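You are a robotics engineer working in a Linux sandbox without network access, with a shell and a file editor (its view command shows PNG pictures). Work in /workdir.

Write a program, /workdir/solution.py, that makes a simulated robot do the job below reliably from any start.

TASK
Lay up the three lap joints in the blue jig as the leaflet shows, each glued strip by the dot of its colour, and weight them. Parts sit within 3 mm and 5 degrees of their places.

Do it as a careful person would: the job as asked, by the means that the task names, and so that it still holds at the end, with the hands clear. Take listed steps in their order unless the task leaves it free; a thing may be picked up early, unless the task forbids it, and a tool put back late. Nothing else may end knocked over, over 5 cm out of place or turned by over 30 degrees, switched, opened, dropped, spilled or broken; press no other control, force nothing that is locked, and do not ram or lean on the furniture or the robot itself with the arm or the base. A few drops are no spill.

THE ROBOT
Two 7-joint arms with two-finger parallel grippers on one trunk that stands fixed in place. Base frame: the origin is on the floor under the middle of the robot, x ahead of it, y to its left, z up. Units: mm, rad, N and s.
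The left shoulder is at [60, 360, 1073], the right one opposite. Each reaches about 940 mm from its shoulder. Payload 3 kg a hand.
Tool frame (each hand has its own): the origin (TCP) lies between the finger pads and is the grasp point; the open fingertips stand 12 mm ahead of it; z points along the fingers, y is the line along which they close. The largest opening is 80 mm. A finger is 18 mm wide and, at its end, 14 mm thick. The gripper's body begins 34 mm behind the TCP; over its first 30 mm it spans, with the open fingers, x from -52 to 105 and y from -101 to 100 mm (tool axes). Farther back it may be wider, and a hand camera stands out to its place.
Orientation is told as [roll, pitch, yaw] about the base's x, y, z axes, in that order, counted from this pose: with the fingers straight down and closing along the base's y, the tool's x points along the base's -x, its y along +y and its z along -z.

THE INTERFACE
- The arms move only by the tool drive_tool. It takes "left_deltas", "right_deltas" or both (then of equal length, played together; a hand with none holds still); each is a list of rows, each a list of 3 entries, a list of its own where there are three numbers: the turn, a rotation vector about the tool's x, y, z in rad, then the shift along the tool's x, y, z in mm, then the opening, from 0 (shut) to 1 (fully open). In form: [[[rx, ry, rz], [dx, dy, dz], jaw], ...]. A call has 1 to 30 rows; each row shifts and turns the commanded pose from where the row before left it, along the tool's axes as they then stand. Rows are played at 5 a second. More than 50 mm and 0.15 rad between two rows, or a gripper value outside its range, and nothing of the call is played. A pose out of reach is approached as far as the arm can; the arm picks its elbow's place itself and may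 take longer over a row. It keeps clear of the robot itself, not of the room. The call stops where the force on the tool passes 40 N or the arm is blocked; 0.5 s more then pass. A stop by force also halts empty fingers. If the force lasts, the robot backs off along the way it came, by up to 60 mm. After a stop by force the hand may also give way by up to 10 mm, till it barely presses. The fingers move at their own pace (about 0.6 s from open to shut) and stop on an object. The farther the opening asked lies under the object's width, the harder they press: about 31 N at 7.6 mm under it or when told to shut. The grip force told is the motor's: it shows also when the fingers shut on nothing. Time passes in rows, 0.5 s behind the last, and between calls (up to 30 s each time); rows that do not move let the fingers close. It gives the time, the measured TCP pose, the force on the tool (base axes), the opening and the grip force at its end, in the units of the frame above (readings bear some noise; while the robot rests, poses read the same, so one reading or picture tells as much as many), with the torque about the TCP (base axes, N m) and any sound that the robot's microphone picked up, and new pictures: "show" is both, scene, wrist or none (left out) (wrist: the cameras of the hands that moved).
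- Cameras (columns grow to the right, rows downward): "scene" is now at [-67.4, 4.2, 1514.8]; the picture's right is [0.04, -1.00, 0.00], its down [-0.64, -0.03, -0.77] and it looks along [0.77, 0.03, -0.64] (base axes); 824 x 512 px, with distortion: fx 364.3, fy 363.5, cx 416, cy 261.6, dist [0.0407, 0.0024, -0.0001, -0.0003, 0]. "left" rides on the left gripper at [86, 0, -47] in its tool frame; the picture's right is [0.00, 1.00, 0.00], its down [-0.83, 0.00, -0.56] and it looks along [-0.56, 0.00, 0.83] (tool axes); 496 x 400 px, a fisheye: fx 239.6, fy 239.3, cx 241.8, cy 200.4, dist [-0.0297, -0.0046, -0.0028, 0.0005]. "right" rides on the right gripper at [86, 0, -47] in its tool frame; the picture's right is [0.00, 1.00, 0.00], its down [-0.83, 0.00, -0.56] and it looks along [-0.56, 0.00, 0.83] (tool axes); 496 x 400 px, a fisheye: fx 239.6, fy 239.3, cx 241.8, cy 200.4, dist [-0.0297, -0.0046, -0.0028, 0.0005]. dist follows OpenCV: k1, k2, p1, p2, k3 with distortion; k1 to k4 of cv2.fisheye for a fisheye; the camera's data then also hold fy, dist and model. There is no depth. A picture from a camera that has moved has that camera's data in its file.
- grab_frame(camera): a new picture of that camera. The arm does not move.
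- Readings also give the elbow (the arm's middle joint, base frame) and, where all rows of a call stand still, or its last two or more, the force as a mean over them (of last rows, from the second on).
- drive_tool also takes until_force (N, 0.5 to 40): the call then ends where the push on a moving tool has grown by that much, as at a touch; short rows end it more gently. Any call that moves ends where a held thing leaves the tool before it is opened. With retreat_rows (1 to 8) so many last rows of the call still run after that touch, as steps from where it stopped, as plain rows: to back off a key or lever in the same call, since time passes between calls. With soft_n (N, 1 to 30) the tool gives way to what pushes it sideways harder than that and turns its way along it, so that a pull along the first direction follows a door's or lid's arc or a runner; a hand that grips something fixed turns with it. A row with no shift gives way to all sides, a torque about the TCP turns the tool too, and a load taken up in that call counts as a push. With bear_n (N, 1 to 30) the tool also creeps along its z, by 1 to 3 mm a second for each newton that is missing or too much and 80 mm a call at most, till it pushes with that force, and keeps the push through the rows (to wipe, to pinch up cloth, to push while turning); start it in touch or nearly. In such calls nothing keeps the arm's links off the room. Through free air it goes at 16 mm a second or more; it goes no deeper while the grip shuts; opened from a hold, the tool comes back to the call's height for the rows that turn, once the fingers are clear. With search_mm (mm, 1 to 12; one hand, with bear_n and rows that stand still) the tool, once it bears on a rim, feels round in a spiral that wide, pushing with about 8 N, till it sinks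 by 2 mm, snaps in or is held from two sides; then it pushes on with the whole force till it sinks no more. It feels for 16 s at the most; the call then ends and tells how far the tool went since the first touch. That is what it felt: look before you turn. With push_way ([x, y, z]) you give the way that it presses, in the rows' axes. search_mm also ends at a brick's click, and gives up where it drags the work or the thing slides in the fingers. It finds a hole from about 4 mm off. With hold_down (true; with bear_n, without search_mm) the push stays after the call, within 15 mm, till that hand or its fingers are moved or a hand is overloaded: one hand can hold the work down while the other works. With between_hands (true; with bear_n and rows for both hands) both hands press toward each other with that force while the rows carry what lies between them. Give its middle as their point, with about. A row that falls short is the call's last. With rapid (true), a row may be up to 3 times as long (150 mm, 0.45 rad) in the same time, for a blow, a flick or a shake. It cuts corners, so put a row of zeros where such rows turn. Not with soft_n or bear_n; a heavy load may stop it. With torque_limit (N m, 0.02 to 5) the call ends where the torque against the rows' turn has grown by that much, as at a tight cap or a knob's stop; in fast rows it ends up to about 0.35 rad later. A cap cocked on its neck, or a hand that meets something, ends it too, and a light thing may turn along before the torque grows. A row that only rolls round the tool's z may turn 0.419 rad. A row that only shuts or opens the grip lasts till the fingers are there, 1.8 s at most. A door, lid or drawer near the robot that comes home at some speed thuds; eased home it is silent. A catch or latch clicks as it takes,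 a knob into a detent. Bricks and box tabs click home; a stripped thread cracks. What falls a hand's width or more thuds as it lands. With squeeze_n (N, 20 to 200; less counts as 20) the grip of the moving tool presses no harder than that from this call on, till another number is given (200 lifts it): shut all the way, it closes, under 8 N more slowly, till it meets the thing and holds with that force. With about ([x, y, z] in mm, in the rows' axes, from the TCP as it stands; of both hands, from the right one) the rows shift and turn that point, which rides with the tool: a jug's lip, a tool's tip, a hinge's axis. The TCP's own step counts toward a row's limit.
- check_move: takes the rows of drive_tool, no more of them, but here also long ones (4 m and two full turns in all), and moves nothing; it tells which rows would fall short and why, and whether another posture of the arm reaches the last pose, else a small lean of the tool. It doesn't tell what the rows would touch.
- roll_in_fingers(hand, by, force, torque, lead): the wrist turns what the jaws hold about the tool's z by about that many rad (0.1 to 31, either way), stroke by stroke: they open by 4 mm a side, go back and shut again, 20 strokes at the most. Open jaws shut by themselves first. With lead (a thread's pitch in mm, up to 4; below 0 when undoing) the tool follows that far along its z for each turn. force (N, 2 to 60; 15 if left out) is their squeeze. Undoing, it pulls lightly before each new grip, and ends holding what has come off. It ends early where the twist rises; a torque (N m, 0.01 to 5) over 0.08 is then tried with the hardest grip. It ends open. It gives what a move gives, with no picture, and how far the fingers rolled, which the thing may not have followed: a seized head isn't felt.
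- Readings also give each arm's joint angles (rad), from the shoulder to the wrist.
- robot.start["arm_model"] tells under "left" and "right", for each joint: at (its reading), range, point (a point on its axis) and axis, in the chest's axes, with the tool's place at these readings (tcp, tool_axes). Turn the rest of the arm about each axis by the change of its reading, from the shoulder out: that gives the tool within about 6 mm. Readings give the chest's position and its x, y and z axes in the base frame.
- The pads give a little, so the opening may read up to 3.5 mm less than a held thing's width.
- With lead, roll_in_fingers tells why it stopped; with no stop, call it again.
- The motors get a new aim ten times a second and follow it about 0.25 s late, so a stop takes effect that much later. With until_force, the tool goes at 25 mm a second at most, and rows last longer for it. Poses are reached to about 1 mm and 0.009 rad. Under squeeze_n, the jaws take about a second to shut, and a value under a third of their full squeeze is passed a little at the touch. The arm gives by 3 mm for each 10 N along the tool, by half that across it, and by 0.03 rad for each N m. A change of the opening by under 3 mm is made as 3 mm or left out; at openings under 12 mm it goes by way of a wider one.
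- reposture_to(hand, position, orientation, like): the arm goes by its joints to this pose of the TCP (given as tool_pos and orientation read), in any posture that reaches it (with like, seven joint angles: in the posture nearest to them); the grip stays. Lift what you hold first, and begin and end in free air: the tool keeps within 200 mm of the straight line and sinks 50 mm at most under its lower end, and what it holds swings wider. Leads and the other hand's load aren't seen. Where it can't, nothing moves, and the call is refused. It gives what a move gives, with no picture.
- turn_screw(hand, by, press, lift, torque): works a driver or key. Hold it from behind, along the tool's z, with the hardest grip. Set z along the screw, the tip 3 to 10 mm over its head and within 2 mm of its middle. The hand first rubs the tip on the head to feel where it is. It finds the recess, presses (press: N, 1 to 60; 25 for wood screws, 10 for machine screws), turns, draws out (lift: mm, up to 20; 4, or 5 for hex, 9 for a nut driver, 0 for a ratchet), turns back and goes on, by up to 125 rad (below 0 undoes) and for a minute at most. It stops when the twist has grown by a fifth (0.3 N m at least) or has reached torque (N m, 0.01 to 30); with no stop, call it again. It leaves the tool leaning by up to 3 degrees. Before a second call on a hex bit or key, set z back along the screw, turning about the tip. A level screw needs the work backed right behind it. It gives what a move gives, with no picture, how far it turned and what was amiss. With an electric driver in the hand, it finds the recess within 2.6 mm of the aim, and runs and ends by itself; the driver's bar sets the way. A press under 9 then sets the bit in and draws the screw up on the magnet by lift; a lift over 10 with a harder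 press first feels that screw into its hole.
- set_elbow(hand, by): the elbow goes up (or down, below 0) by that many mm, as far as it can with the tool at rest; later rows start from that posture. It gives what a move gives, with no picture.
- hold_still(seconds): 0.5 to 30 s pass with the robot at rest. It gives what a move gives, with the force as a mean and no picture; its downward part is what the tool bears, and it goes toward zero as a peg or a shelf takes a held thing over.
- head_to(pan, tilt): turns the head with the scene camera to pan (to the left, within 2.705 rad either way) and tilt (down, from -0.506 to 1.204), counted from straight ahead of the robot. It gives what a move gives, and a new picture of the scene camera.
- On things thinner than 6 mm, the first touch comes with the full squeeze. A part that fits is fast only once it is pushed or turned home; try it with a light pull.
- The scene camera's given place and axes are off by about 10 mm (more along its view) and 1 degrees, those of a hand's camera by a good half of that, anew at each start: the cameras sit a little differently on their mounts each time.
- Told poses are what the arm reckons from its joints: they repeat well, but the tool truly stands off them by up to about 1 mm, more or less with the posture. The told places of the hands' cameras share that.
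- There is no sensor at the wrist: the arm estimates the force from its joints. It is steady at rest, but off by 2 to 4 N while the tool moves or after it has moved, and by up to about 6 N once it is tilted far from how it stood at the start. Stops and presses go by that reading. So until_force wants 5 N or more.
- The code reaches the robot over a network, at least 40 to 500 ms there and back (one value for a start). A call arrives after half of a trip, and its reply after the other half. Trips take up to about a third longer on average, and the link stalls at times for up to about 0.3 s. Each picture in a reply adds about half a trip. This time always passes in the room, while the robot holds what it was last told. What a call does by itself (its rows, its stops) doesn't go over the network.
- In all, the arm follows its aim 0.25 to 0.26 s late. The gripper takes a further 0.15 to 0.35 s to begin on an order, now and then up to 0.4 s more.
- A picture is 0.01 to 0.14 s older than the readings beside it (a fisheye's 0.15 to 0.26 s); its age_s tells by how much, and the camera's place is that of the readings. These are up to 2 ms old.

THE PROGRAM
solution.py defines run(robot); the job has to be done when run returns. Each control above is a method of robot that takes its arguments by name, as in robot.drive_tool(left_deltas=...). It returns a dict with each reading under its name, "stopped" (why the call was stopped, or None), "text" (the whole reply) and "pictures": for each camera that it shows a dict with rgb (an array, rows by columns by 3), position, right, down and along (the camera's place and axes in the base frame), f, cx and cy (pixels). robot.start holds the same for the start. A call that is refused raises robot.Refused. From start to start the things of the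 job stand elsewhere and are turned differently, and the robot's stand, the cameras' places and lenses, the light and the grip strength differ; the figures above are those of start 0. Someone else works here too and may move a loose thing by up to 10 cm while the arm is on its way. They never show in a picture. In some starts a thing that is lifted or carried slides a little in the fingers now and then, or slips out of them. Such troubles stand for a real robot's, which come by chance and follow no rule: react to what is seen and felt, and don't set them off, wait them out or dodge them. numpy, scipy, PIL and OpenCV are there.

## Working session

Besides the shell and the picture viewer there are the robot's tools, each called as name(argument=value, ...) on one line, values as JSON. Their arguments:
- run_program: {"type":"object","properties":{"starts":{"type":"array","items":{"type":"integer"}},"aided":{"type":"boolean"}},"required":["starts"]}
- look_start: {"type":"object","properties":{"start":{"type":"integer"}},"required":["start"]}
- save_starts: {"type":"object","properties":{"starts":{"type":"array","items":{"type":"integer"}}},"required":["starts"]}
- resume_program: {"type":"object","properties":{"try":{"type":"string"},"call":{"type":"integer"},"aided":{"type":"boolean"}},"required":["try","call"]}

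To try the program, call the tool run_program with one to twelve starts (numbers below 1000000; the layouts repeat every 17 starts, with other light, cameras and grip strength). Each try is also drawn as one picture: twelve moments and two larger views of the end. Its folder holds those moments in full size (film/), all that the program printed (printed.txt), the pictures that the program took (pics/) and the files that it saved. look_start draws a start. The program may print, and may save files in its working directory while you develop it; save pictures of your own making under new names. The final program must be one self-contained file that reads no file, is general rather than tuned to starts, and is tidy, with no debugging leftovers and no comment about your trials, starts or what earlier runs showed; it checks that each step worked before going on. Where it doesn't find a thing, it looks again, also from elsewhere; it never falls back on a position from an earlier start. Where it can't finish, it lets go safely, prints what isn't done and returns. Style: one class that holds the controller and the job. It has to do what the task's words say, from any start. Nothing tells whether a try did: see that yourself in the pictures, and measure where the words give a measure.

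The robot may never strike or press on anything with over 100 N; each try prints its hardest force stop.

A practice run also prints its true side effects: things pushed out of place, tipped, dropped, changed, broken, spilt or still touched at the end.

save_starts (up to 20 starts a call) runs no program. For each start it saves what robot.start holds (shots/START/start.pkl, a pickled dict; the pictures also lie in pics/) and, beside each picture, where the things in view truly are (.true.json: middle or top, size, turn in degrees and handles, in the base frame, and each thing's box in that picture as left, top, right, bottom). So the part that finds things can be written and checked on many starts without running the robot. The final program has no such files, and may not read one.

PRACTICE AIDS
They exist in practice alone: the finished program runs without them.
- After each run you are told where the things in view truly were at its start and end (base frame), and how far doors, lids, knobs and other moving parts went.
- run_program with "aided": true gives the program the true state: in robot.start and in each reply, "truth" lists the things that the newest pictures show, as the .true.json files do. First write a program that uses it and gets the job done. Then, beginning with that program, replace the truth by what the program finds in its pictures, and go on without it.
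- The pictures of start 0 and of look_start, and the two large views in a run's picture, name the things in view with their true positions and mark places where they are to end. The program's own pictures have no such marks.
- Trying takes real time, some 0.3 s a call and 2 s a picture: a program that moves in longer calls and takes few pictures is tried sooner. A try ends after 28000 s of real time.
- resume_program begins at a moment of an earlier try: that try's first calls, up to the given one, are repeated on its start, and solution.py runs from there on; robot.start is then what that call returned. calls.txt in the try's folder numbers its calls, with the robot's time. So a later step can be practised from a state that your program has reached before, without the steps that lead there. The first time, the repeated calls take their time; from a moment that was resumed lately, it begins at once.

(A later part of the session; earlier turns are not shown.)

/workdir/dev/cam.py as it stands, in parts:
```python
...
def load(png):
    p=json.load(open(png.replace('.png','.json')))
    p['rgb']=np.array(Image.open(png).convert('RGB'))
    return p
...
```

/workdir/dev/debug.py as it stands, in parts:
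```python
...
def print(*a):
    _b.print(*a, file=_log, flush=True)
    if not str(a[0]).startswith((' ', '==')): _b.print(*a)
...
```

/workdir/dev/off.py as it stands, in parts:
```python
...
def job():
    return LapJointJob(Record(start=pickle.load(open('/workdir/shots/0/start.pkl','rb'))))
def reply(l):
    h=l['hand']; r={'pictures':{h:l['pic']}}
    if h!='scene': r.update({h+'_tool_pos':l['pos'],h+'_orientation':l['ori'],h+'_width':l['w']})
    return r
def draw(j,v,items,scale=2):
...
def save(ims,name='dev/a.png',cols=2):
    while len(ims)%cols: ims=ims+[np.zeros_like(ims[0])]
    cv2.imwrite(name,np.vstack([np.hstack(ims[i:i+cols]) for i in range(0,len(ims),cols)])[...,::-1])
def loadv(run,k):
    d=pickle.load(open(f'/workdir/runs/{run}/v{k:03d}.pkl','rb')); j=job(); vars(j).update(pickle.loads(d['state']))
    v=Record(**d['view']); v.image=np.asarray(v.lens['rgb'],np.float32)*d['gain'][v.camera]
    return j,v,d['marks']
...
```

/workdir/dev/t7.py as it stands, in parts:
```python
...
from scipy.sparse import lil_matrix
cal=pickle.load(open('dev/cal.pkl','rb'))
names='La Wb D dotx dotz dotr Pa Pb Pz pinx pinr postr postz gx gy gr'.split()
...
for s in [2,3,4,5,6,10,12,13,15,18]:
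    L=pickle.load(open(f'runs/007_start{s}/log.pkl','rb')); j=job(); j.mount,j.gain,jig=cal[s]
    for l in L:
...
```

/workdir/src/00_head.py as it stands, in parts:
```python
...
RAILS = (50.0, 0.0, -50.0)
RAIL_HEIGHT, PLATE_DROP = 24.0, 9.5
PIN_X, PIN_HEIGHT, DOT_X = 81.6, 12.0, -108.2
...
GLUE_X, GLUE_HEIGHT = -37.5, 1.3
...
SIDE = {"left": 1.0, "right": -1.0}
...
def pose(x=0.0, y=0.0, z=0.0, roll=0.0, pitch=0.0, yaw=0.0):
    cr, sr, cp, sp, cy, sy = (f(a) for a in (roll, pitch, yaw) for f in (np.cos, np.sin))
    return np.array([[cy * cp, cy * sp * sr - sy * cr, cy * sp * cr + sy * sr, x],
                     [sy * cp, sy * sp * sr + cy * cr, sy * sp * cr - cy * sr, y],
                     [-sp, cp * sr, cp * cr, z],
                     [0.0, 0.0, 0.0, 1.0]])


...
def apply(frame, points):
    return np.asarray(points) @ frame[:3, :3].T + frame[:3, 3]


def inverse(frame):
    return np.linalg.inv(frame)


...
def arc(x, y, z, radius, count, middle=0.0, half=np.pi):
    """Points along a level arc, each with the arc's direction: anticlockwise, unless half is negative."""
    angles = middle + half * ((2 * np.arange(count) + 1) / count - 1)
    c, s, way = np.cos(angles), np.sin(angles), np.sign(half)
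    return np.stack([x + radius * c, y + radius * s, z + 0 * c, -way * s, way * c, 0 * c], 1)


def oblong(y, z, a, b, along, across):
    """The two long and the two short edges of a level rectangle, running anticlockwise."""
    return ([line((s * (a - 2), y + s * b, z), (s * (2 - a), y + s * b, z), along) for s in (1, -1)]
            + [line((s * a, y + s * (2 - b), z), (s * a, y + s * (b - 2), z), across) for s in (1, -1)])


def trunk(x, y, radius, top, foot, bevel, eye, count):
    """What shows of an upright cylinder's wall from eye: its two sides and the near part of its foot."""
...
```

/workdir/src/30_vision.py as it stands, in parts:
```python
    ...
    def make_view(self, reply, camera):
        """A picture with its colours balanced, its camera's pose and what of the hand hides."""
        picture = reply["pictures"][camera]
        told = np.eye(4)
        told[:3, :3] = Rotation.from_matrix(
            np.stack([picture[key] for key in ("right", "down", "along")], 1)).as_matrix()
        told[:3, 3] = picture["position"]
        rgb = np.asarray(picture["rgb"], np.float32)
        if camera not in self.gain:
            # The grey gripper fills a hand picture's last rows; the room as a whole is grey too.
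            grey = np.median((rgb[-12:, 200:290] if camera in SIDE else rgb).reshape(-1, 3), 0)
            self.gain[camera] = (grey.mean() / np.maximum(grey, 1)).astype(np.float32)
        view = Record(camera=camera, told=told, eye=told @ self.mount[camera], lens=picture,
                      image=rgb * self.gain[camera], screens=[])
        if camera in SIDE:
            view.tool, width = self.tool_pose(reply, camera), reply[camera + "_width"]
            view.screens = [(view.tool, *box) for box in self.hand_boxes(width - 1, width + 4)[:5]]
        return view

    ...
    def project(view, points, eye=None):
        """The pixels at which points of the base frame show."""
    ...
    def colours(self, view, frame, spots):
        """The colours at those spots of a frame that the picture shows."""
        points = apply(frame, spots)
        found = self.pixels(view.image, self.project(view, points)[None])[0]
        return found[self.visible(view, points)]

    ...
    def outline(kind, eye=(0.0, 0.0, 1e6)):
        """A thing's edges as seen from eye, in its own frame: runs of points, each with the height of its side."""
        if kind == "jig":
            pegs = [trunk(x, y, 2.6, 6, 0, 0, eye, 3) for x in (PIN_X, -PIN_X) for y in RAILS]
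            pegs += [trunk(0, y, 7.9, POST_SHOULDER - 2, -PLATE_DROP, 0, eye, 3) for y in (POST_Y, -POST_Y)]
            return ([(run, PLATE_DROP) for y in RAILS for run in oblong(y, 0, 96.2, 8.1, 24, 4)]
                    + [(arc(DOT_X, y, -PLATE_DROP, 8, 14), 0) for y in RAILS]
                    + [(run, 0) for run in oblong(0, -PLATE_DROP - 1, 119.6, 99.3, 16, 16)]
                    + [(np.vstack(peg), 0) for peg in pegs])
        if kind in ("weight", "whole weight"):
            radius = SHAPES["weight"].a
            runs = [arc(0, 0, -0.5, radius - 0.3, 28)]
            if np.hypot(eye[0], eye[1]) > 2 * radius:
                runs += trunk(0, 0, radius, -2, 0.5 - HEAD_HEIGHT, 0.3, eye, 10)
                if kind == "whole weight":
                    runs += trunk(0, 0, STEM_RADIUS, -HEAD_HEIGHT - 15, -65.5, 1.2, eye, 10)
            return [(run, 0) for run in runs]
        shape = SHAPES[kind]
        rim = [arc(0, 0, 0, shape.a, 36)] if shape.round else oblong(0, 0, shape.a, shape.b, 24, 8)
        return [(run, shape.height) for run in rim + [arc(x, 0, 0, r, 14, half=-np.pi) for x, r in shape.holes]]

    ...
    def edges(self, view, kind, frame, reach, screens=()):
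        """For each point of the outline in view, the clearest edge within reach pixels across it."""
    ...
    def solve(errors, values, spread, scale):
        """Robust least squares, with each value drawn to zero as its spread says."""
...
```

View /workdir/dev/a.png

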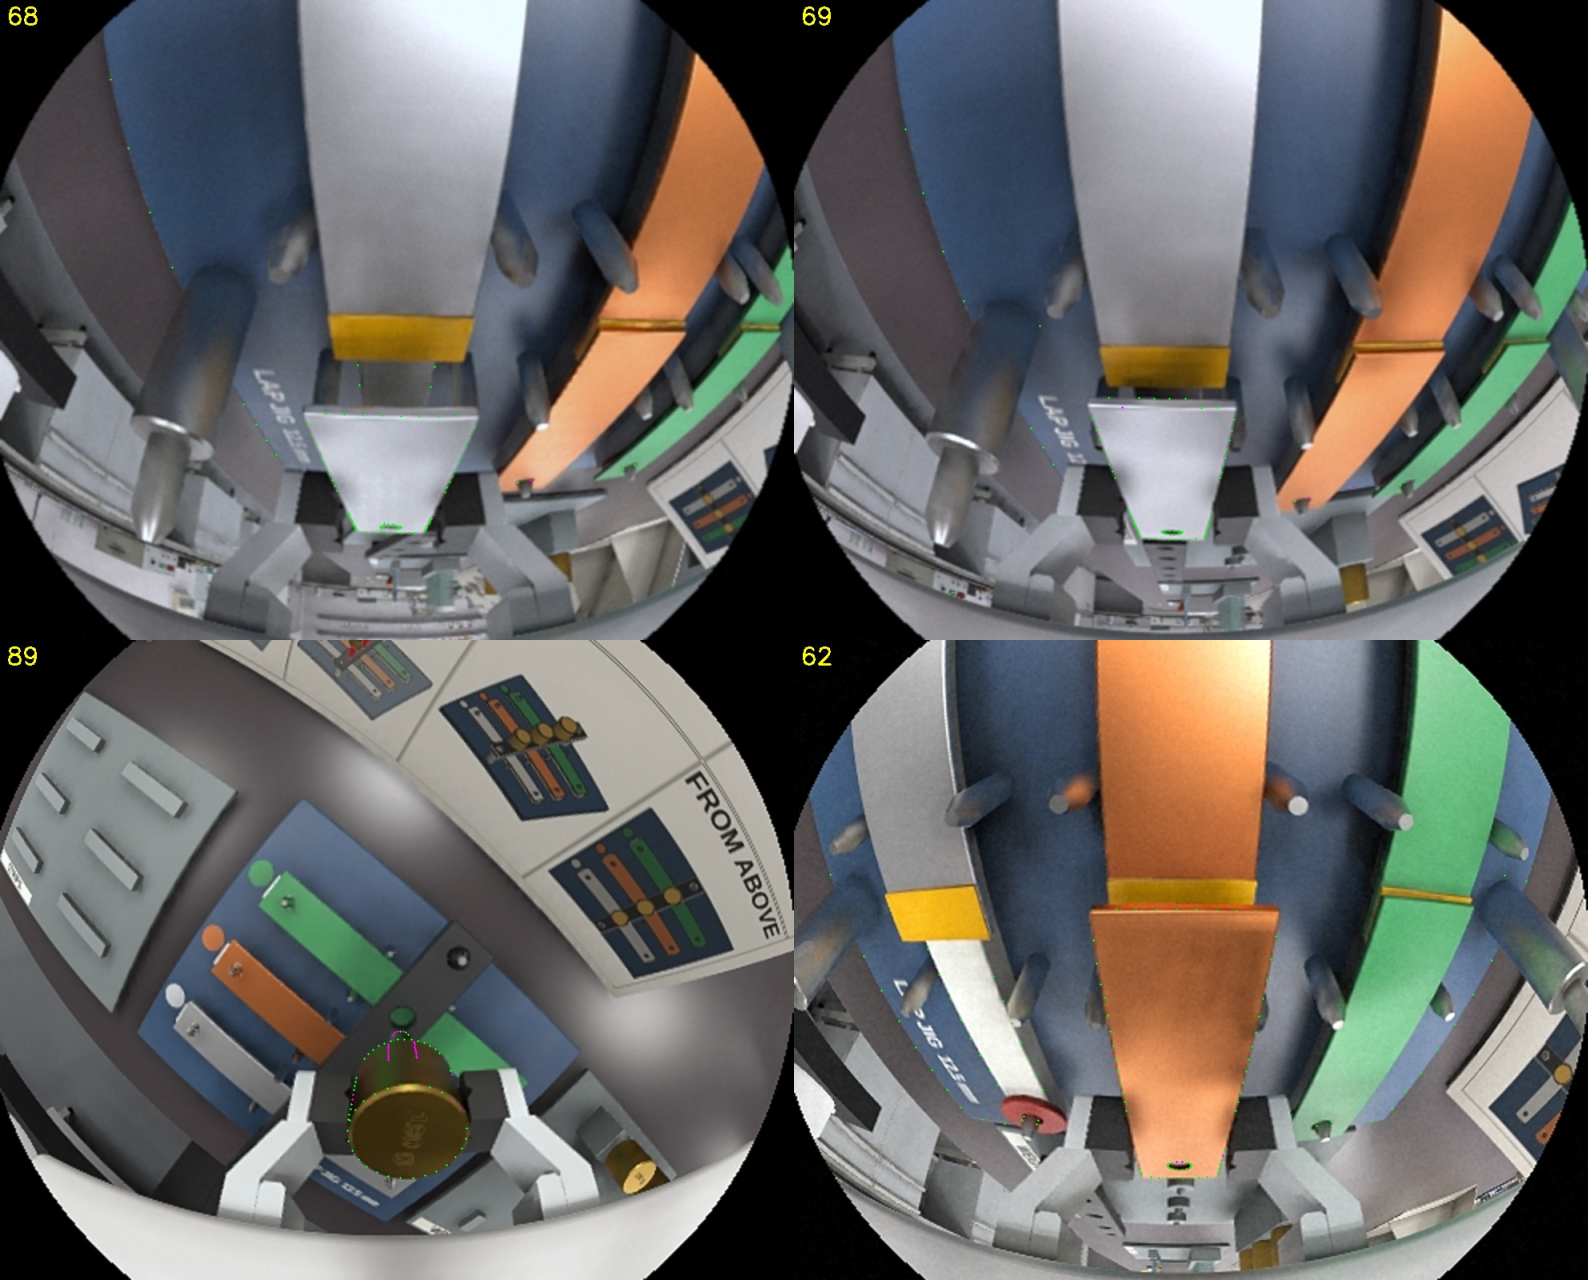

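View /workdir/dev/b.png

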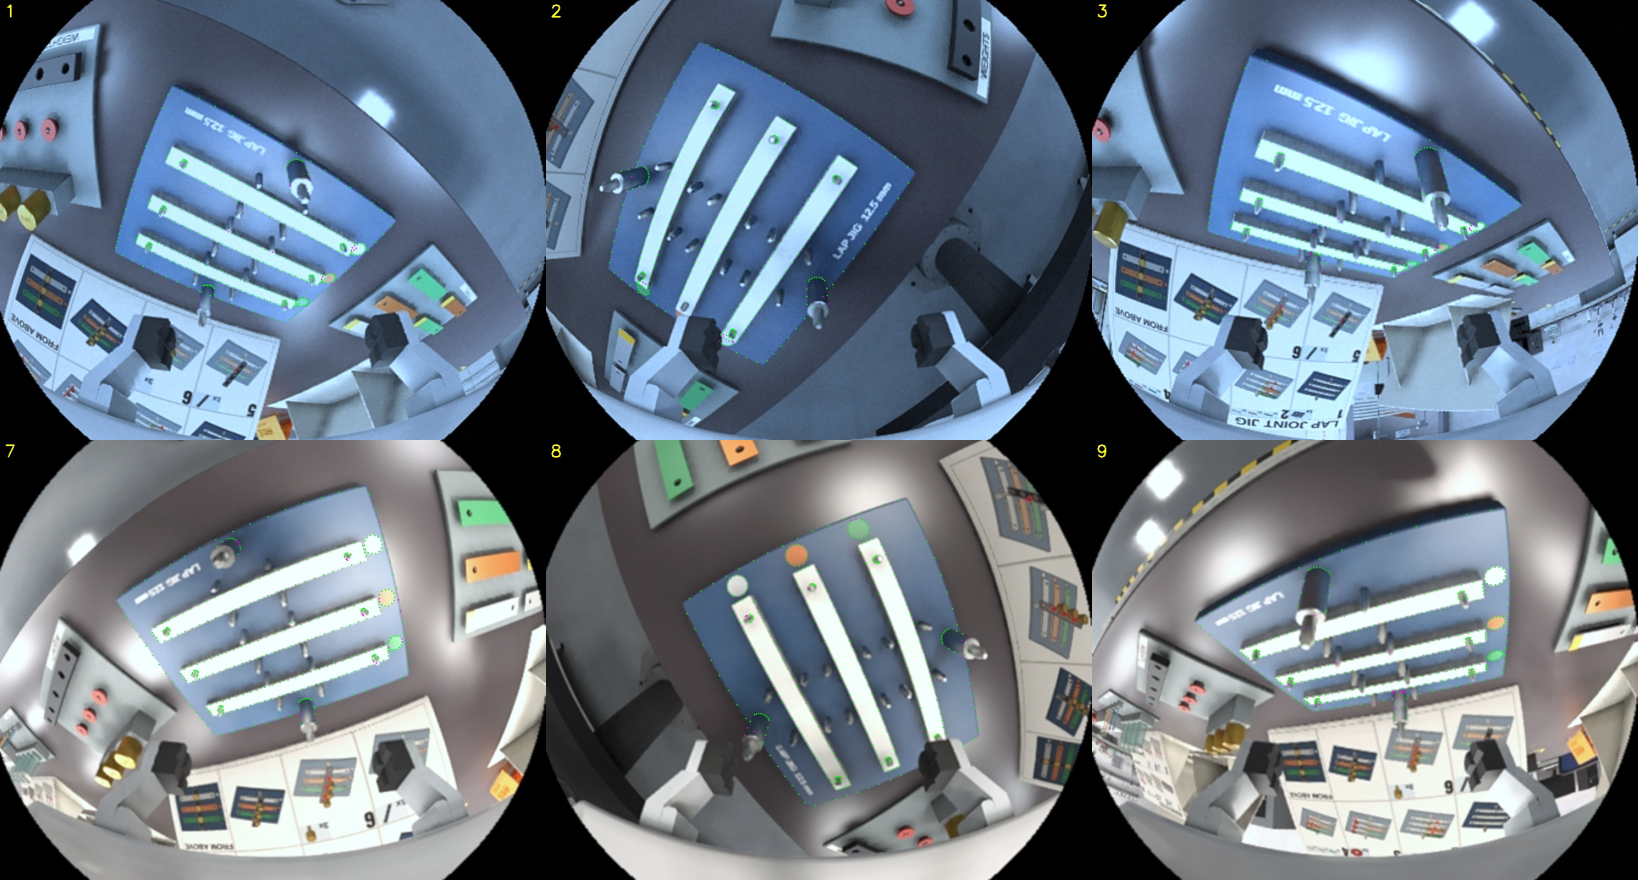

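```bash
cd /workdir && cat > dev/t8.py <<'EOF'
from off import *
import os
rows=[]
spots=np.array([(x,y,-PLATE_DROP) for x in range(-90,91,12) for y in (-75,-70,70,75,25,-25)],float)
def chroma(c): c=np.asarray(c,float); return np.log(c[...,[0,2]]/c[...,[1]])
def show(name,j,views,jigs):
    raw=[np.asarray(v.lens['rgb'],np.float32) for v in views]
    grip=[chroma(np.median(r[-12:,200:290].reshape(-1,3),0)) for r in raw]
    def world(r):
        p=r[::3,::3].reshape(-1,3); p=p[(p.min(1)>30)&(p.max(1)<245)]; return np.median(chroma(p),0)
    w=[world(r) for r in raw]
    pl=[]
    for v,r,g in zip(views,raw,jigs):
        v.image=r; pl.append(j.colours(v,g,spots))
    pl=np.vstack(pl); pl=np.median(chroma(pl+1),0)
    print(name,'grip',np.array(grip)[0],np.median(grip,0),'world',w[0],np.median(w,0),'plate',pl,' plate-grip0',pl-grip[0],'plate-world0',pl-w[0],'plate-worldm',pl-np.median(w,0))
    rows.append(np.r_[pl-grip[0],pl-np.median(grip,0),pl-w[0],pl-np.median(w,0)])
for run in sorted(os.listdir('runs')):
    if run[:3] in('010','011'):
        for ks in ((1,2,3,4),(7,8,9,10)):
            L=[loadv(run,k) for k in ks]; show(run+L[0][1].camera[0],L[0][0],[l[1] for l in L],[l[2][0][1] for l in L])
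cal=pickle.load(open('dev/cal.pkl','rb'))
for s in [6,13,15,18]:
    L=pickle.load(open(f'runs/007_start{s}/log.pkl','rb')); j=job(); j.mount,j.gain,jig=cal[s]
    for h in SIDE:
        V=[j.make_view(reply(l),h) for l in L if l['tag']=='jig' and l['hand']==h]; show(f'007_start{s}{h[0]}',j,V,[jig]*4)
print(np.mean(rows,0),np.std(rows,0),np.ptp(rows,axis=0))
j,v,_=loadv('011_start10',1); j2,v2,_=loadv('011_start10',2)
save([np.asarray(v.lens['rgb']),np.asarray(v2.lens['rgb'])])
EOF
python dev/t8.py
```

```text
010_start7r grip [0.   0.01] [-0.  0.] world [-0.01  0.01] [-0.01  0.01] plate [-0.15  0.17]  plate-grip0 [-0.15  0.17] plate-world0 [-0.15  0.16] plate-worldm [-0.15  0.16]
010_start7l grip [-0.02 -0.01] [-0.02  0.  ] world [-0.01  0.01] [-0.01  0.02] plate [-0.17  0.2 ]  plate-grip0 [-0.16  0.21] plate-world0 [-0.16  0.18] plate-worldm [-0.16  0.18]
011_start10r grip [ 0.22 -0.21] [ 0.01 -0.03] world [-0.01  0.02] [-0.01  0.02] plate [-0.13  0.14]  plate-grip0 [-0.34  0.35] plate-world0 [-0.12  0.12] plate-worldm [-0.11  0.12]
011_start10l grip [ 0.05 -0.03] [ 0.05 -0.02] world [ 0.05 -0.02] [ 0.05 -0.02] plate [-0.09  0.13]  plate-grip0 [-0.14  0.16] plate-world0 [-0.14  0.15] plate-worldm [-0.14  0.14]
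011_start12r grip [ 0.04 -0.01] [ 0.04 -0.01] world [ 0.04 -0.01] [ 0.04 -0.  ] plate [-0.1   0.14]  plate-grip0 [-0.14  0.15] plate-world0 [-0.14  0.14] plate-worldm [-0.13  0.14]
011_start12l grip [ 0.02 -0.02] [ 0.02 -0.01] world [0.01 0.01] [0.01 0.01] plate [-0.15  0.18]  plate-grip0 [-0.17  0.2 ] plate-world0 [-0.16  0.17] plate-worldm [-0.16  0.17]
011_start2r grip [ 0.01 -0.01] [ 0.01 -0.01] world [0. 0.] [0. 0.] plate [-0.16  0.17]  plate-grip0 [-0.16  0.18] plate-world0 [-0.16  0.17] plate-worldm [-0.16  0.17]
011_start2l grip [-0.04  0.01] [-0.04  0.  ] world [-0.05  0.02] [-0.05  0.02] plate [-0.19  0.18]  plate-grip0 [-0.16  0.17] plate-world0 [-0.15  0.16] plate-worldm [-0.15  0.16]
011_start3r grip [ 0.06 -0.03] [ 0.05 -0.03] world [ 0.06 -0.03] [ 0.05 -0.02] plate [-0.09  0.14]  plate-grip0 [-0.15  0.17] plate-world0 [-0.15  0.16] plate-worldm [-0.15  0.16]
011_start3l grip [ 0.06 -0.09] [ 0.07 -0.07] world [ 0.04 -0.04] [ 0.04 -0.04] plate [-0.1   0.12]  plate-grip0 [-0.16  0.22] plate-world0 [-0.14  0.17] plate-worldm [-0.14  0.17]
011_start4r grip [ 0.04 -0.07] [ 0.06 -0.07] world [ 0.05 -0.06] [ 0.05 -0.06] plate [-0.08  0.1 ]  plate-grip0 [-0.12  0.17] plate-world0 [-0.13  0.16] plate-worldm [-0.13  0.16]
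011_start4l grip [ 0.04 -0.07] [ 0.04 -0.03] world [ 0.03 -0.02] [ 0.03 -0.02] plate [-0.11  0.15]  plate-grip0 [-0.15  0.22] plate-world0 [-0.14  0.17] plate-worldm [-0.14  0.17]
011_start5r grip [ 0.04 -0.02] [ 0.05 -0.02] world [ 0.04 -0.01] [ 0.04 -0.01] plate [-0.07  0.12]  plate-grip0 [-0.12  0.14] plate-world0 [-0.11  0.13] plate-worldm [-0.11  0.13]
011_start5l grip [0.   0.01] [0.   0.01] world [0.   0.02] [-0.01  0.02] plate [-0.15  0.19]  plate-grip0 [-0.15  0.18] plate-world0 [-0.15  0.17] plate-worldm [-0.14  0.17]
007_start6l grip [ 0.08 -0.03] [ 0.08 -0.03] world [ 0.07 -0.02] [ 0.07 -0.02] plate [-0.08  0.15]  plate-grip0 [-0.16  0.18] plate-world0 [-0.15  0.17] plate-worldm [-0.15  0.17]
007_start6r grip [ 0.17 -0.09] [ 0.17 -0.09] world [ 0.16 -0.08] [ 0.16 -0.08] plate [0.02 0.07]  plate-grip0 [-0.15  0.16] plate-world0 [-0.14  0.15] plate-worldm [-0.14  0.15]
007_start13l grip [ 0.05 -0.04] [ 0.05 -0.04] world [ 0.05 -0.03] [ 0.04 -0.03] plate [-0.09  0.13]  plate-grip0 [-0.14  0.17] plate-world0 [-0.14  0.16] plate-worldm [-0.13  0.16]
007_start13r grip [ 0.04 -0.03] [ 0.05 -0.03] world [ 0.04 -0.03] [ 0.04 -0.03] plate [-0.08  0.12]  plate-grip0 [-0.12  0.15] plate-world0 [-0.12  0.14] plate-worldm [-0.12  0.14]
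007_start15l grip [ 0.02 -0.03] [ 0.02 -0.03] world [ 0.01 -0.02] [ 0.01 -0.02] plate [-0.13  0.15]  plate-grip0 [-0.16  0.18] plate-world0 [-0.14  0.17] plate-worldm [-0.14  0.17]
007_start15r grip [-0.06  0.03] [-0.04  0.02] world [-0.04  0.03] [-0.04  0.03] plate [-0.19  0.2 ]  plate-grip0 [-0.13  0.18] plate-world0 [-0.15  0.17] plate-worldm [-0.15  0.17]
007_start18l grip [0.   0.04] [-0.01  0.04] world [0.   0.05] [-0.    0.05] plate [-0.18  0.23]  plate-grip0 [-0.18  0.2 ] plate-world0 [-0.18  0.18] plate-worldm [-0.17  0.18]
007_start18r grip [0.05 0.  ] [0.03 0.02] world [0.03 0.03] [0.03 0.03] plate [-0.12  0.19]  plate-grip0 [-0.17  0.19] plate-world0 [-0.15  0.16] plate-worldm [-0.15  0.16]
[-0.16  0.19 -0.15  0.17 -0.14  0.16 -0.14  0.16] [0.04 0.04 0.01 0.01 0.01 0.01 0.01 0.01] [0.23 0.21 0.05 0.05 0.07 0.06 0.07 0.06]
```

View /workdir/dev/a.png

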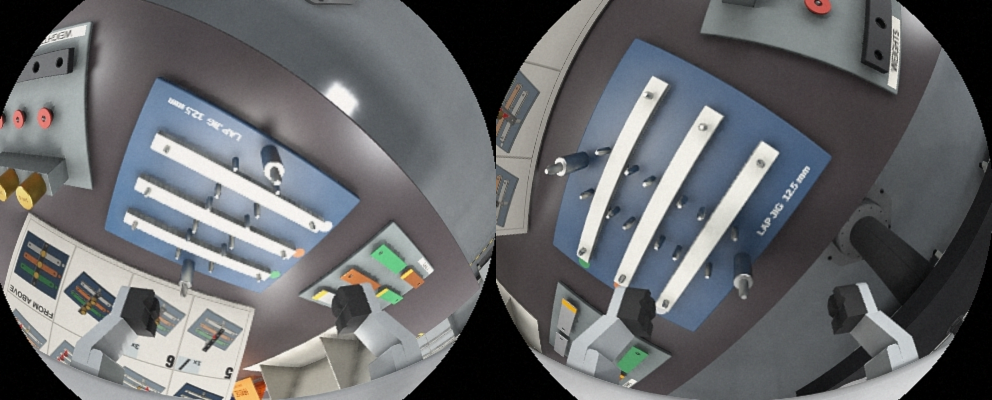

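```bash
cd /workdir && python - <<'EOF'
def sub(path, old, new):
    s=open(path).read(); assert s.count(old)==1,(path,old,s.count(old)); open(path,'w').write(s.replace(old,new))
sub('src/30_vision.py','''            # The grey gripper fills a hand picture's last rows; the room as a whole is grey too.
            grey = np.median((rgb[-12:, 200:290] if camera in SIDE else rgb).reshape(-1, 3), 0)
            self.gain[camera] = (grey.mean() / np.maximum(grey, 1)).astype(np.float32)
''','''            # Most of what a camera sees is grey.
            lit = rgb[(rgb.min(-1) > 20) & (rgb.max(-1) < 245)]
            self.gain[camera] = np.median(lit.mean(1, keepdims=True) / lit, 0)
''')
EOF
cat > dev/t9.py <<'EOF'
from off import *
import os
names='gx gy gr gtz gtr qy qr qz ur utz utr pinx pinr ptz ptr La Wb D Pa Pb Pz'.split()
P0=np.array([22,16,2.5,10,1.3,88,7.9,25.7,4,44,1.5,81.6,2.6,12,1.3,96.2,8.1,9.5,119.6,99.3,-10.5]); P=P0.copy()
tags=[]
def outl(kind,eye=(0,0,1e6)):
    gx,gy,gr,gtz,gtr,qy,qr,qz,ur,utz,utr,px,pr,ptz,ptr,La,Wb,D,Pa,Pb,Pz=P
    R=[]
    for y in RAILS:
        R+=[('rail',run,D) for run in oblong(y,0,La,Wb,24,4)]+[('dot',arc(DOT_X,y,-D,8,14),0)]
        for s in (1,-1):
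            t=trunk(s*px,y,pr,6,0,0,eye,3); R+=[('pinside',np.vstack(t[:2]),0),('pinfoot',t[2],0),('pintip',arc(s*px,y,ptz,ptr,6),0)]
            for k in (1,-1):
                t=trunk(s*gx,y+k*gy,gr,5,-D,0,eye,5); R+=[('gside',np.vstack(t[:2]),0),('gfoot',t[2],0),('gtip',arc(s*gx,y+k*gy,gtz,gtr,6),0)]
    R+=[('plate',run,0) for run in oblong(0,Pz,Pa,Pb,16,16)]
    for s in (1,-1):
        t=trunk(0,s*qy,qr,23,-D,0,eye,8); R+=[('qside',np.vstack(t[:2]),0),('qfoot',t[2],0),('qtop',arc(0,s*qy,qz,qr,14),0)]
        t=trunk(0,s*qy,ur,35,26,0,eye,4); R+=[('uside',np.vstack(t[:2]),0),('ufoot',t[2],0),('utip',arc(0,s*qy,utz,utr,6),0)]
    tags[:]=[r[0] for r in R]
    return [r[1:] for r in R]
V=[]; rng=np.random.default_rng(0)
for run in sorted(os.listdir('runs')):
    if run[:3] in('010','011') and run!='011_start10':
        n=len(glob.glob(f'runs/{run}/v*.pkl'))
        for k in range(13,n+1):
            j,v,M=loadv(run,k)
            for kind,fr,scr in M:
                if kind=='jig' and len(scr)>=2 and k%2 and not any(s.filled is not None and s.kind=='bar' for s in j.seats): V.append([v,fr,scr[2:],run,k])
print(len(V))
j=job(); j.outline=outl
def table(eye): return np.vstack([p for p,_ in outl('jig',eye)])
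for it in range(2):
    obs=[]
    for v,fr,scr,*_ in V:
        f=j.edges(v,'jig',fr,2.5,scr); eye=apply(inverse(fr),v.eye[:3,3]); T=table(eye)
        g=f.good; d=np.linalg.norm(f.own[g][:,None,:2]-T[None,:,:2],axis=2)+1e-3*np.abs(f.own[g][:,None,2]-T[None,:,2]); idx=d.argmin(1)
        obs.append((idx,(f.own[g][:,2]-T[idx,2])<-1,f.at[g],f.across[g],eye,f.run[g],f.run))
    def res1(i,x,T):
        v,fr=V[i][:2]; idx,low,at,ac=obs[i][:4]; o=T[idx,:3].copy(); o[low,2]-=P[17]
        return ((j.project(v,apply(fr@pose(*x),o))-at)*ac).sum(1)
    X=np.zeros((len(V),6)); pri=np.diag(np.array([3,3,2,.005,.005,.01])**-2.)*.25
    dT=[]
    for i in range(len(V)):
        T=table(obs[i][4]); ds=[]
        for k in range(len(P)):
            P[k]+=1e-3; ds.append((table(obs[i][4])-T)*1e3); P[k]-=1e-3
        dT.append((T,np.array(ds)))
    Pb=P.copy()
    for gn in range(4):
        H=np.eye(len(P))*1e-2; b=(P-P0)*1e-2; keep=[]
        for i in range(len(V)):
            T=dT[i][0]+np.tensordot(P-Pb,dT[i][1],1)
            r=res1(i,X[i],T); w=1/(1+(r/.6)**2); Jx=np.stack([(res1(i,X[i]+e*1e-4,T)-r)*1e4 for e in np.eye(6)],1); Jp=[]
            for k in range(len(P)):
                P[k]+=1e-3; Jp.append((res1(i,X[i],T+dT[i][1][k]*1e-3)-r)*1e3); P[k]-=1e-3
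            Jp=np.stack(Jp,1); A=np.linalg.inv(Jx.T*w@Jx+pri); C=Jx.T*w@Jp; gx=Jx.T*w@r+pri@X[i]
            H+=Jp.T*w@Jp-C.T@A@C; b+=Jp.T*w@r-C.T@A@gx; keep.append((A,C,gx))
        dp=-np.linalg.solve(H,b); P+=dp
        for i,(A,C,gx) in enumerate(keep): X[i]-=A@(gx+C@dp)
    R=[res1(i,X[i],table(obs[i][4])) for i in range(len(V))]
    for i in range(len(V)): V[i][1]=V[i][1]@pose(*X[i])
    print(dict(zip(names,P.round(2).tolist())))
r=np.concatenate(R); run=np.array(tags)[np.concatenate([o[5] for o in obs])]; allrun=np.array(tags)[np.concatenate([o[6] for o in obs])]
for t in dict.fromkeys(tags):
    m=run==t; print(t,m.sum(),'found %.2f'%(m.sum()/(allrun==t).sum()),'med %.2f mad %.2f hit %.2f'%(np.median(r[m]),np.median(np.abs(r[m])),(np.abs(r[m])<1.3).sum()/(allrun==t).sum()))
sel=[i for i,x in enumerate(V) if (x[3],x[4]) in (('011_start4',69),('011_start5',71))]
save([draw(j,V[i][0],[('jig',V[i][1],V[i][2])],3)[300:1100,0:1488] for i in sel],cols=1)
EOF
time python dev/t9.py
```

```text
133
{'gx': 22.01, 'gy': 16.09, 'gr': 2.93, 'gtz': 10.13, 'gtr': 1.37, 'qy': 88.06, 'qr': 7.93, 'qz': 25.51, 'ur': 3.89, 'utz': 44.2, 'utr': 1.75, 'pinx': 81.31, 'pinr': 2.88, 'ptz': 11.29, 'ptr': 1.33, 'La': 96.01, 'Wb': 7.99, 'D': 9.6, 'Pa': 119.65, 'Pb': 99.61, 'Pz': -10.62}
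{'gx': 22.0, 'gy': 16.08, 'gr': 3.01, 'gtz': 10.15, 'gtr': 1.37, 'qy': 88.05, 'qr': 7.93, 'qz': 25.42, 'ur': 3.9, 'utz': 44.19, 'utr': 1.8, 'pinx': 81.29, 'pinr': 2.89, 'ptz': 11.15, 'ptr': 1.39, 'La': 96.0, 'Wb': 7.99, 'D': 9.62, 'Pa': 119.67, 'Pb': 99.64, 'Pz': -10.64}
rail 5767 found 0.94 med -0.02 mad 0.15 hit 0.93
dot 1884 found 0.98 med -0.03 mad 0.16 hit 0.95
pinside 2016 found 0.99 med 0.03 mad 0.25 hit 0.88
pinfoot 1099 found 1.00 med 0.26 mad 0.28 hit 0.95
pintip 2456 found 0.94 med -0.01 mad 0.35 hit 0.79
gside 6713 found 0.91 med -0.01 mad 0.32 hit 0.78
gfoot 3125 found 0.81 med -0.10 mad 0.25 hit 0.71
gtip 5288 found 0.98 med -0.03 mad 0.36 hit 0.84
plate 5079 found 0.96 med -0.02 mad 0.23 hit 0.90
qside 2520 found 0.90 med -0.05 mad 0.21 hit 0.80
qfoot 1444 found 0.89 med -0.03 mad 0.22 hit 0.80
qtop 1966 found 0.94 med -0.07 mad 0.51 hit 0.76
uside 1029 found 0.93 med -0.01 mad 0.27 hit 0.84
ufoot 893 found 0.97 med 0.09 mad 0.29 hit 0.90
utip 612 found 0.96 med 0.10 mad 0.46 hit 0.79
real	0m19.115s
user	0m18.702s
sys	0m0.526s
```

View /workdir/dev/a.png

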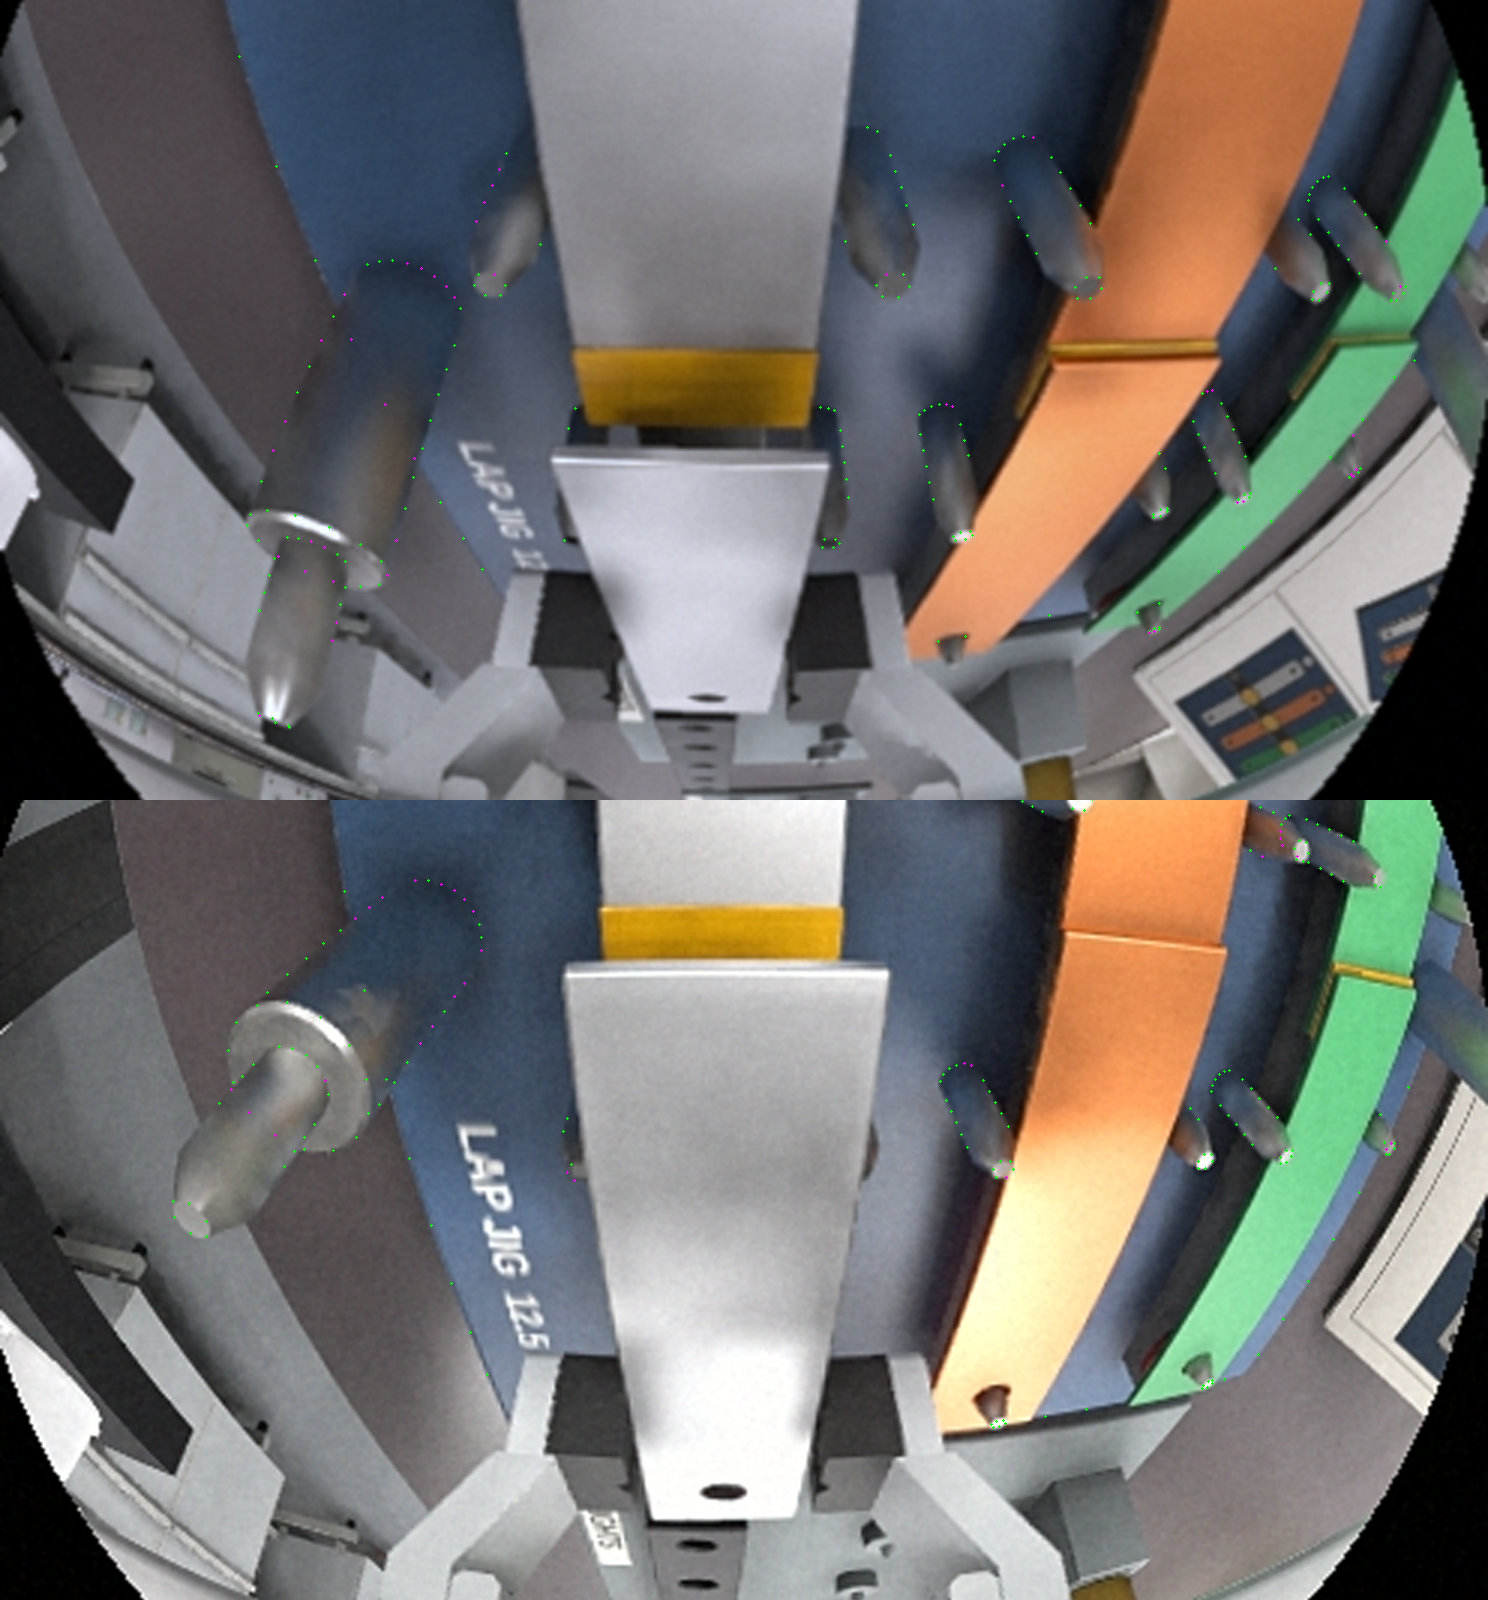

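```bash
cd /workdir && cat > dev/t10.py <<'EOF'
from off import *
import os
kind=sys.argv[1]
M=dict(strip=dict(a=50,b=12.5,h=2,hx=38,hr=3.6),disc=dict(h=2.5,hr=3.7),bar=dict(a=100,b=13,h=10,px=88,pr=5.3,wx=50,wr=6.3),
  weight=dict(rt=14.2,hb=-29.5,rb=14.2,sr=5,sb=-65.5,sf=3.8))[kind]
names=list(M); P0=np.array(list(M.values()),float); P=P0.copy(); tags=[]
def outl(k,eye=(0,0,1e6)):
    if kind=='strip':
        a,b,h,hx,hr=P; R=[(n,r,h) for n,r in zip(('long','long','end+','end-'),oblong(0,0,a,b,24,8))]+[('hole',arc(hx,0,0,hr,14,half=-np.pi),h)]
    if kind=='disc':
        h,hr=P; R=[('rim',arc(0,0,0,12,36),h),('hole',arc(0,0,0,hr,14,half=-np.pi),h)]
    if kind=='bar':
        a,b,h,px,pr,wx,wr=P; R=[(n,r,h) for n,r in zip(('long','long','end','end'),oblong(0,0,a,b,24,8))]+[('phole',arc(s*px,0,0,pr,14,half=-np.pi),h) for s in(1,-1)]+[('whole',arc(s*wx,0,0,wr,14,half=-np.pi),h) for s in(1,0,-1)]
    if kind=='weight':
        rt,hb,rb,sr,sb,sf=P; R=[('top',arc(0,0,-.5,rt,28),0)]+[(n,r,0) for n,r in zip(('side','side','foot'),trunk(0,0,14.5,-2,hb,14.5-rb,eye,10))]
        t=trunk(0,0,sr,-48,sb,sr-sf,eye,10); R+=[('sside',t[0],0),('sside',t[1],0),('sfoot',arc(0,0,sb,sf,7,np.arctan2(eye[1],eye[0]),1.1),0)]
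    tags[:]=[r[0] for r in R]; return [r[1:] for r in R]
V=[]
for run in sorted(os.listdir('runs')):
    if run[:3] in('010','011') and run!='011_start10':
        n=len(glob.glob(f'runs/{run}/v*.pkl'))
        for k in range(13,n+1):
            j,v,Mk=loadv(run,k)
            for kd,fr,scr in Mk:
                if kd==('whole weight' if kind=='weight' else kind) and len(Mk)<5: V.append([v,fr,scr,run,k])
print(len(V))
j=job(); j.outline=outl
def table(eye): return np.vstack([p for p,_ in outl(kind,eye)])
hi=names.index('h') if 'h' in names else 0
for it in range(3):
    obs=[]
    for v,fr,scr,*_ in V:
        f=j.edges(v,kind,fr,2.5,scr); eye=apply(inverse(fr),v.eye[:3,3]); T=table(eye)
        g=f.good; d=np.linalg.norm(f.own[g][:,None,:2]-T[None,:,:2],axis=2)+1e-3*np.abs(f.own[g][:,None,2]-T[None,:,2]); idx=d.argmin(1)
        obs.append((idx,(f.own[g][:,2]-T[idx,2]),f.at[g],f.across[g],eye,f.run[g],f.run))
    def res1(i,x,T):
        v,fr=V[i][:2]; idx,dz,at,ac=obs[i][:4]; o=T[idx,:3].copy(); o[dz<-1,2]-=P[hi]; o[dz>.5,2]+=GLUE_HEIGHT
        return ((j.project(v,apply(fr@pose(*x),o))-at)*ac).sum(1)
    X=np.zeros((len(V),6)); pri=np.diag(np.array([3,3,1,.005,.01,.03 if kind in('strip','bar') else 1e-4])**-2.)*.25
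    dT=[]
    for i in range(len(V)):
        T=table(obs[i][4]); ds=[]
        for k in range(len(P)):
            P[k]+=1e-3; ds.append((table(obs[i][4])-T)*1e3); P[k]-=1e-3
        dT.append((T,np.array(ds)))
    Pb=P.copy()
    for gn in range(4):
        H=np.eye(len(P))*1e-2; b=(P-P0)*1e-2; keep=[]
        if kind in('strip','bar'): H[0,0]+=1e6
        for i in range(len(V)):
            T=dT[i][0]+np.tensordot(P-Pb,dT[i][1],1)
            r=res1(i,X[i],T); w=1/(1+(r/.6)**2); Jx=np.stack([(res1(i,X[i]+e*1e-4,T)-r)*1e4 for e in np.eye(6)],1); Jp=[]
            for k in range(len(P)):
                P[k]+=1e-3; Jp.append((res1(i,X[i],T+dT[i][1][k]*1e-3)-r)*1e3); P[k]-=1e-3
            Jp=np.stack(Jp,1); A=np.linalg.inv(Jx.T*w@Jx+pri); C=Jx.T*w@Jp; gx=Jx.T*w@r+pri@X[i]
            H+=Jp.T*w@Jp-C.T@A@C; b+=Jp.T*w@r-C.T@A@gx; keep.append((A,C,gx))
        dp=-np.linalg.solve(H,b); P+=dp
        for i,(A,C,gx) in enumerate(keep): X[i]-=A@(gx+C@dp)
    R=[res1(i,X[i],table(obs[i][4])) for i in range(len(V))]
    for i in range(len(V)): V[i][1]=V[i][1]@pose(*X[i])
print(dict(zip(names,P.round(2).tolist())))
r=np.concatenate(R); run=np.array(tags)[np.concatenate([o[5] for o in obs])]; allrun=np.array(tags)[np.concatenate([o[6] for o in obs])]
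for t in dict.fromkeys(tags):
    m=run==t; print(' ',t,m.sum(),'found %.2f'%(m.sum()/(allrun==t).sum()),'med %.2f mad %.2f hit %.2f'%(np.median(r[m]),np.median(np.abs(r[m])),(np.abs(r[m])<1.3).sum()/(allrun==t).sum()))
EOF
for k in strip disc bar weight; do python dev/t10.py $k; done
python - <<'EOF'
import cv2,numpy as np
ims=[cv2.imread(f'/workdir/runs/{r}/v{i:03d}.jpg')[:,100:900] for r,i in (('011_start12',79),('011_start2',72),('010_start7',94),('011_start12',87))]
cv2.imwrite('/workdir/dev/a.png',np.vstack([np.hstack(ims[:2]),np.hstack(ims[2:])]))
EOF
```

```text
238
{'a': 50.0, 'b': 12.37, 'h': 1.3, 'hx': 37.45, 'hr': 3.51}
  long 9681 found 1.00 med -0.00 mad 0.14 hit 0.98
  end+ 1891 found 0.99 med 0.01 mad 0.14 hit 0.98
  end- 1706 found 0.92 med 0.01 mad 0.11 hit 0.91
  hole 3269 found 0.98 med -0.02 mad 0.25 hit 0.93
113
{'h': 2.48, 'hr': 3.68}
  rim 3481 found 1.00 med 0.01 mad 0.14 hit 0.99
  hole 1567 found 0.99 med 0.01 mad 0.26 hit 0.93
62
{'a': 100.0, 'b': 12.9, 'h': 8.9, 'px': 87.99, 'pr': 5.37, 'wx': 50.2, 'wr': 5.94}
  long 2231 found 0.96 med 0.03 mad 0.27 hit 0.91
  end 521 found 0.92 med -0.04 mad 0.17 hit 0.86
  phole 1272 found 0.97 med -0.11 mad 0.47 hit 0.78
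  whole 1979 found 0.96 med -0.06 mad 0.47 hit 0.77
34
{'rt': 14.18, 'hb': -29.22, 'rb': 14.21, 'sr': 4.78, 'sb': -65.93, 'sf': 5.05}
  top 918 found 0.97 med -0.01 mad 0.27 hit 0.89
  side 170 found 0.98 med 0.26 mad 0.56 hit 0.78
  foot 450 found 0.95 med 0.00 mad 0.24 hit 0.91
  sside 659 found 0.97 med 0.01 mad 0.22 hit 0.92
  sfoot 203 found 0.85 med 0.00 mad 0.29 hit 0.70
```

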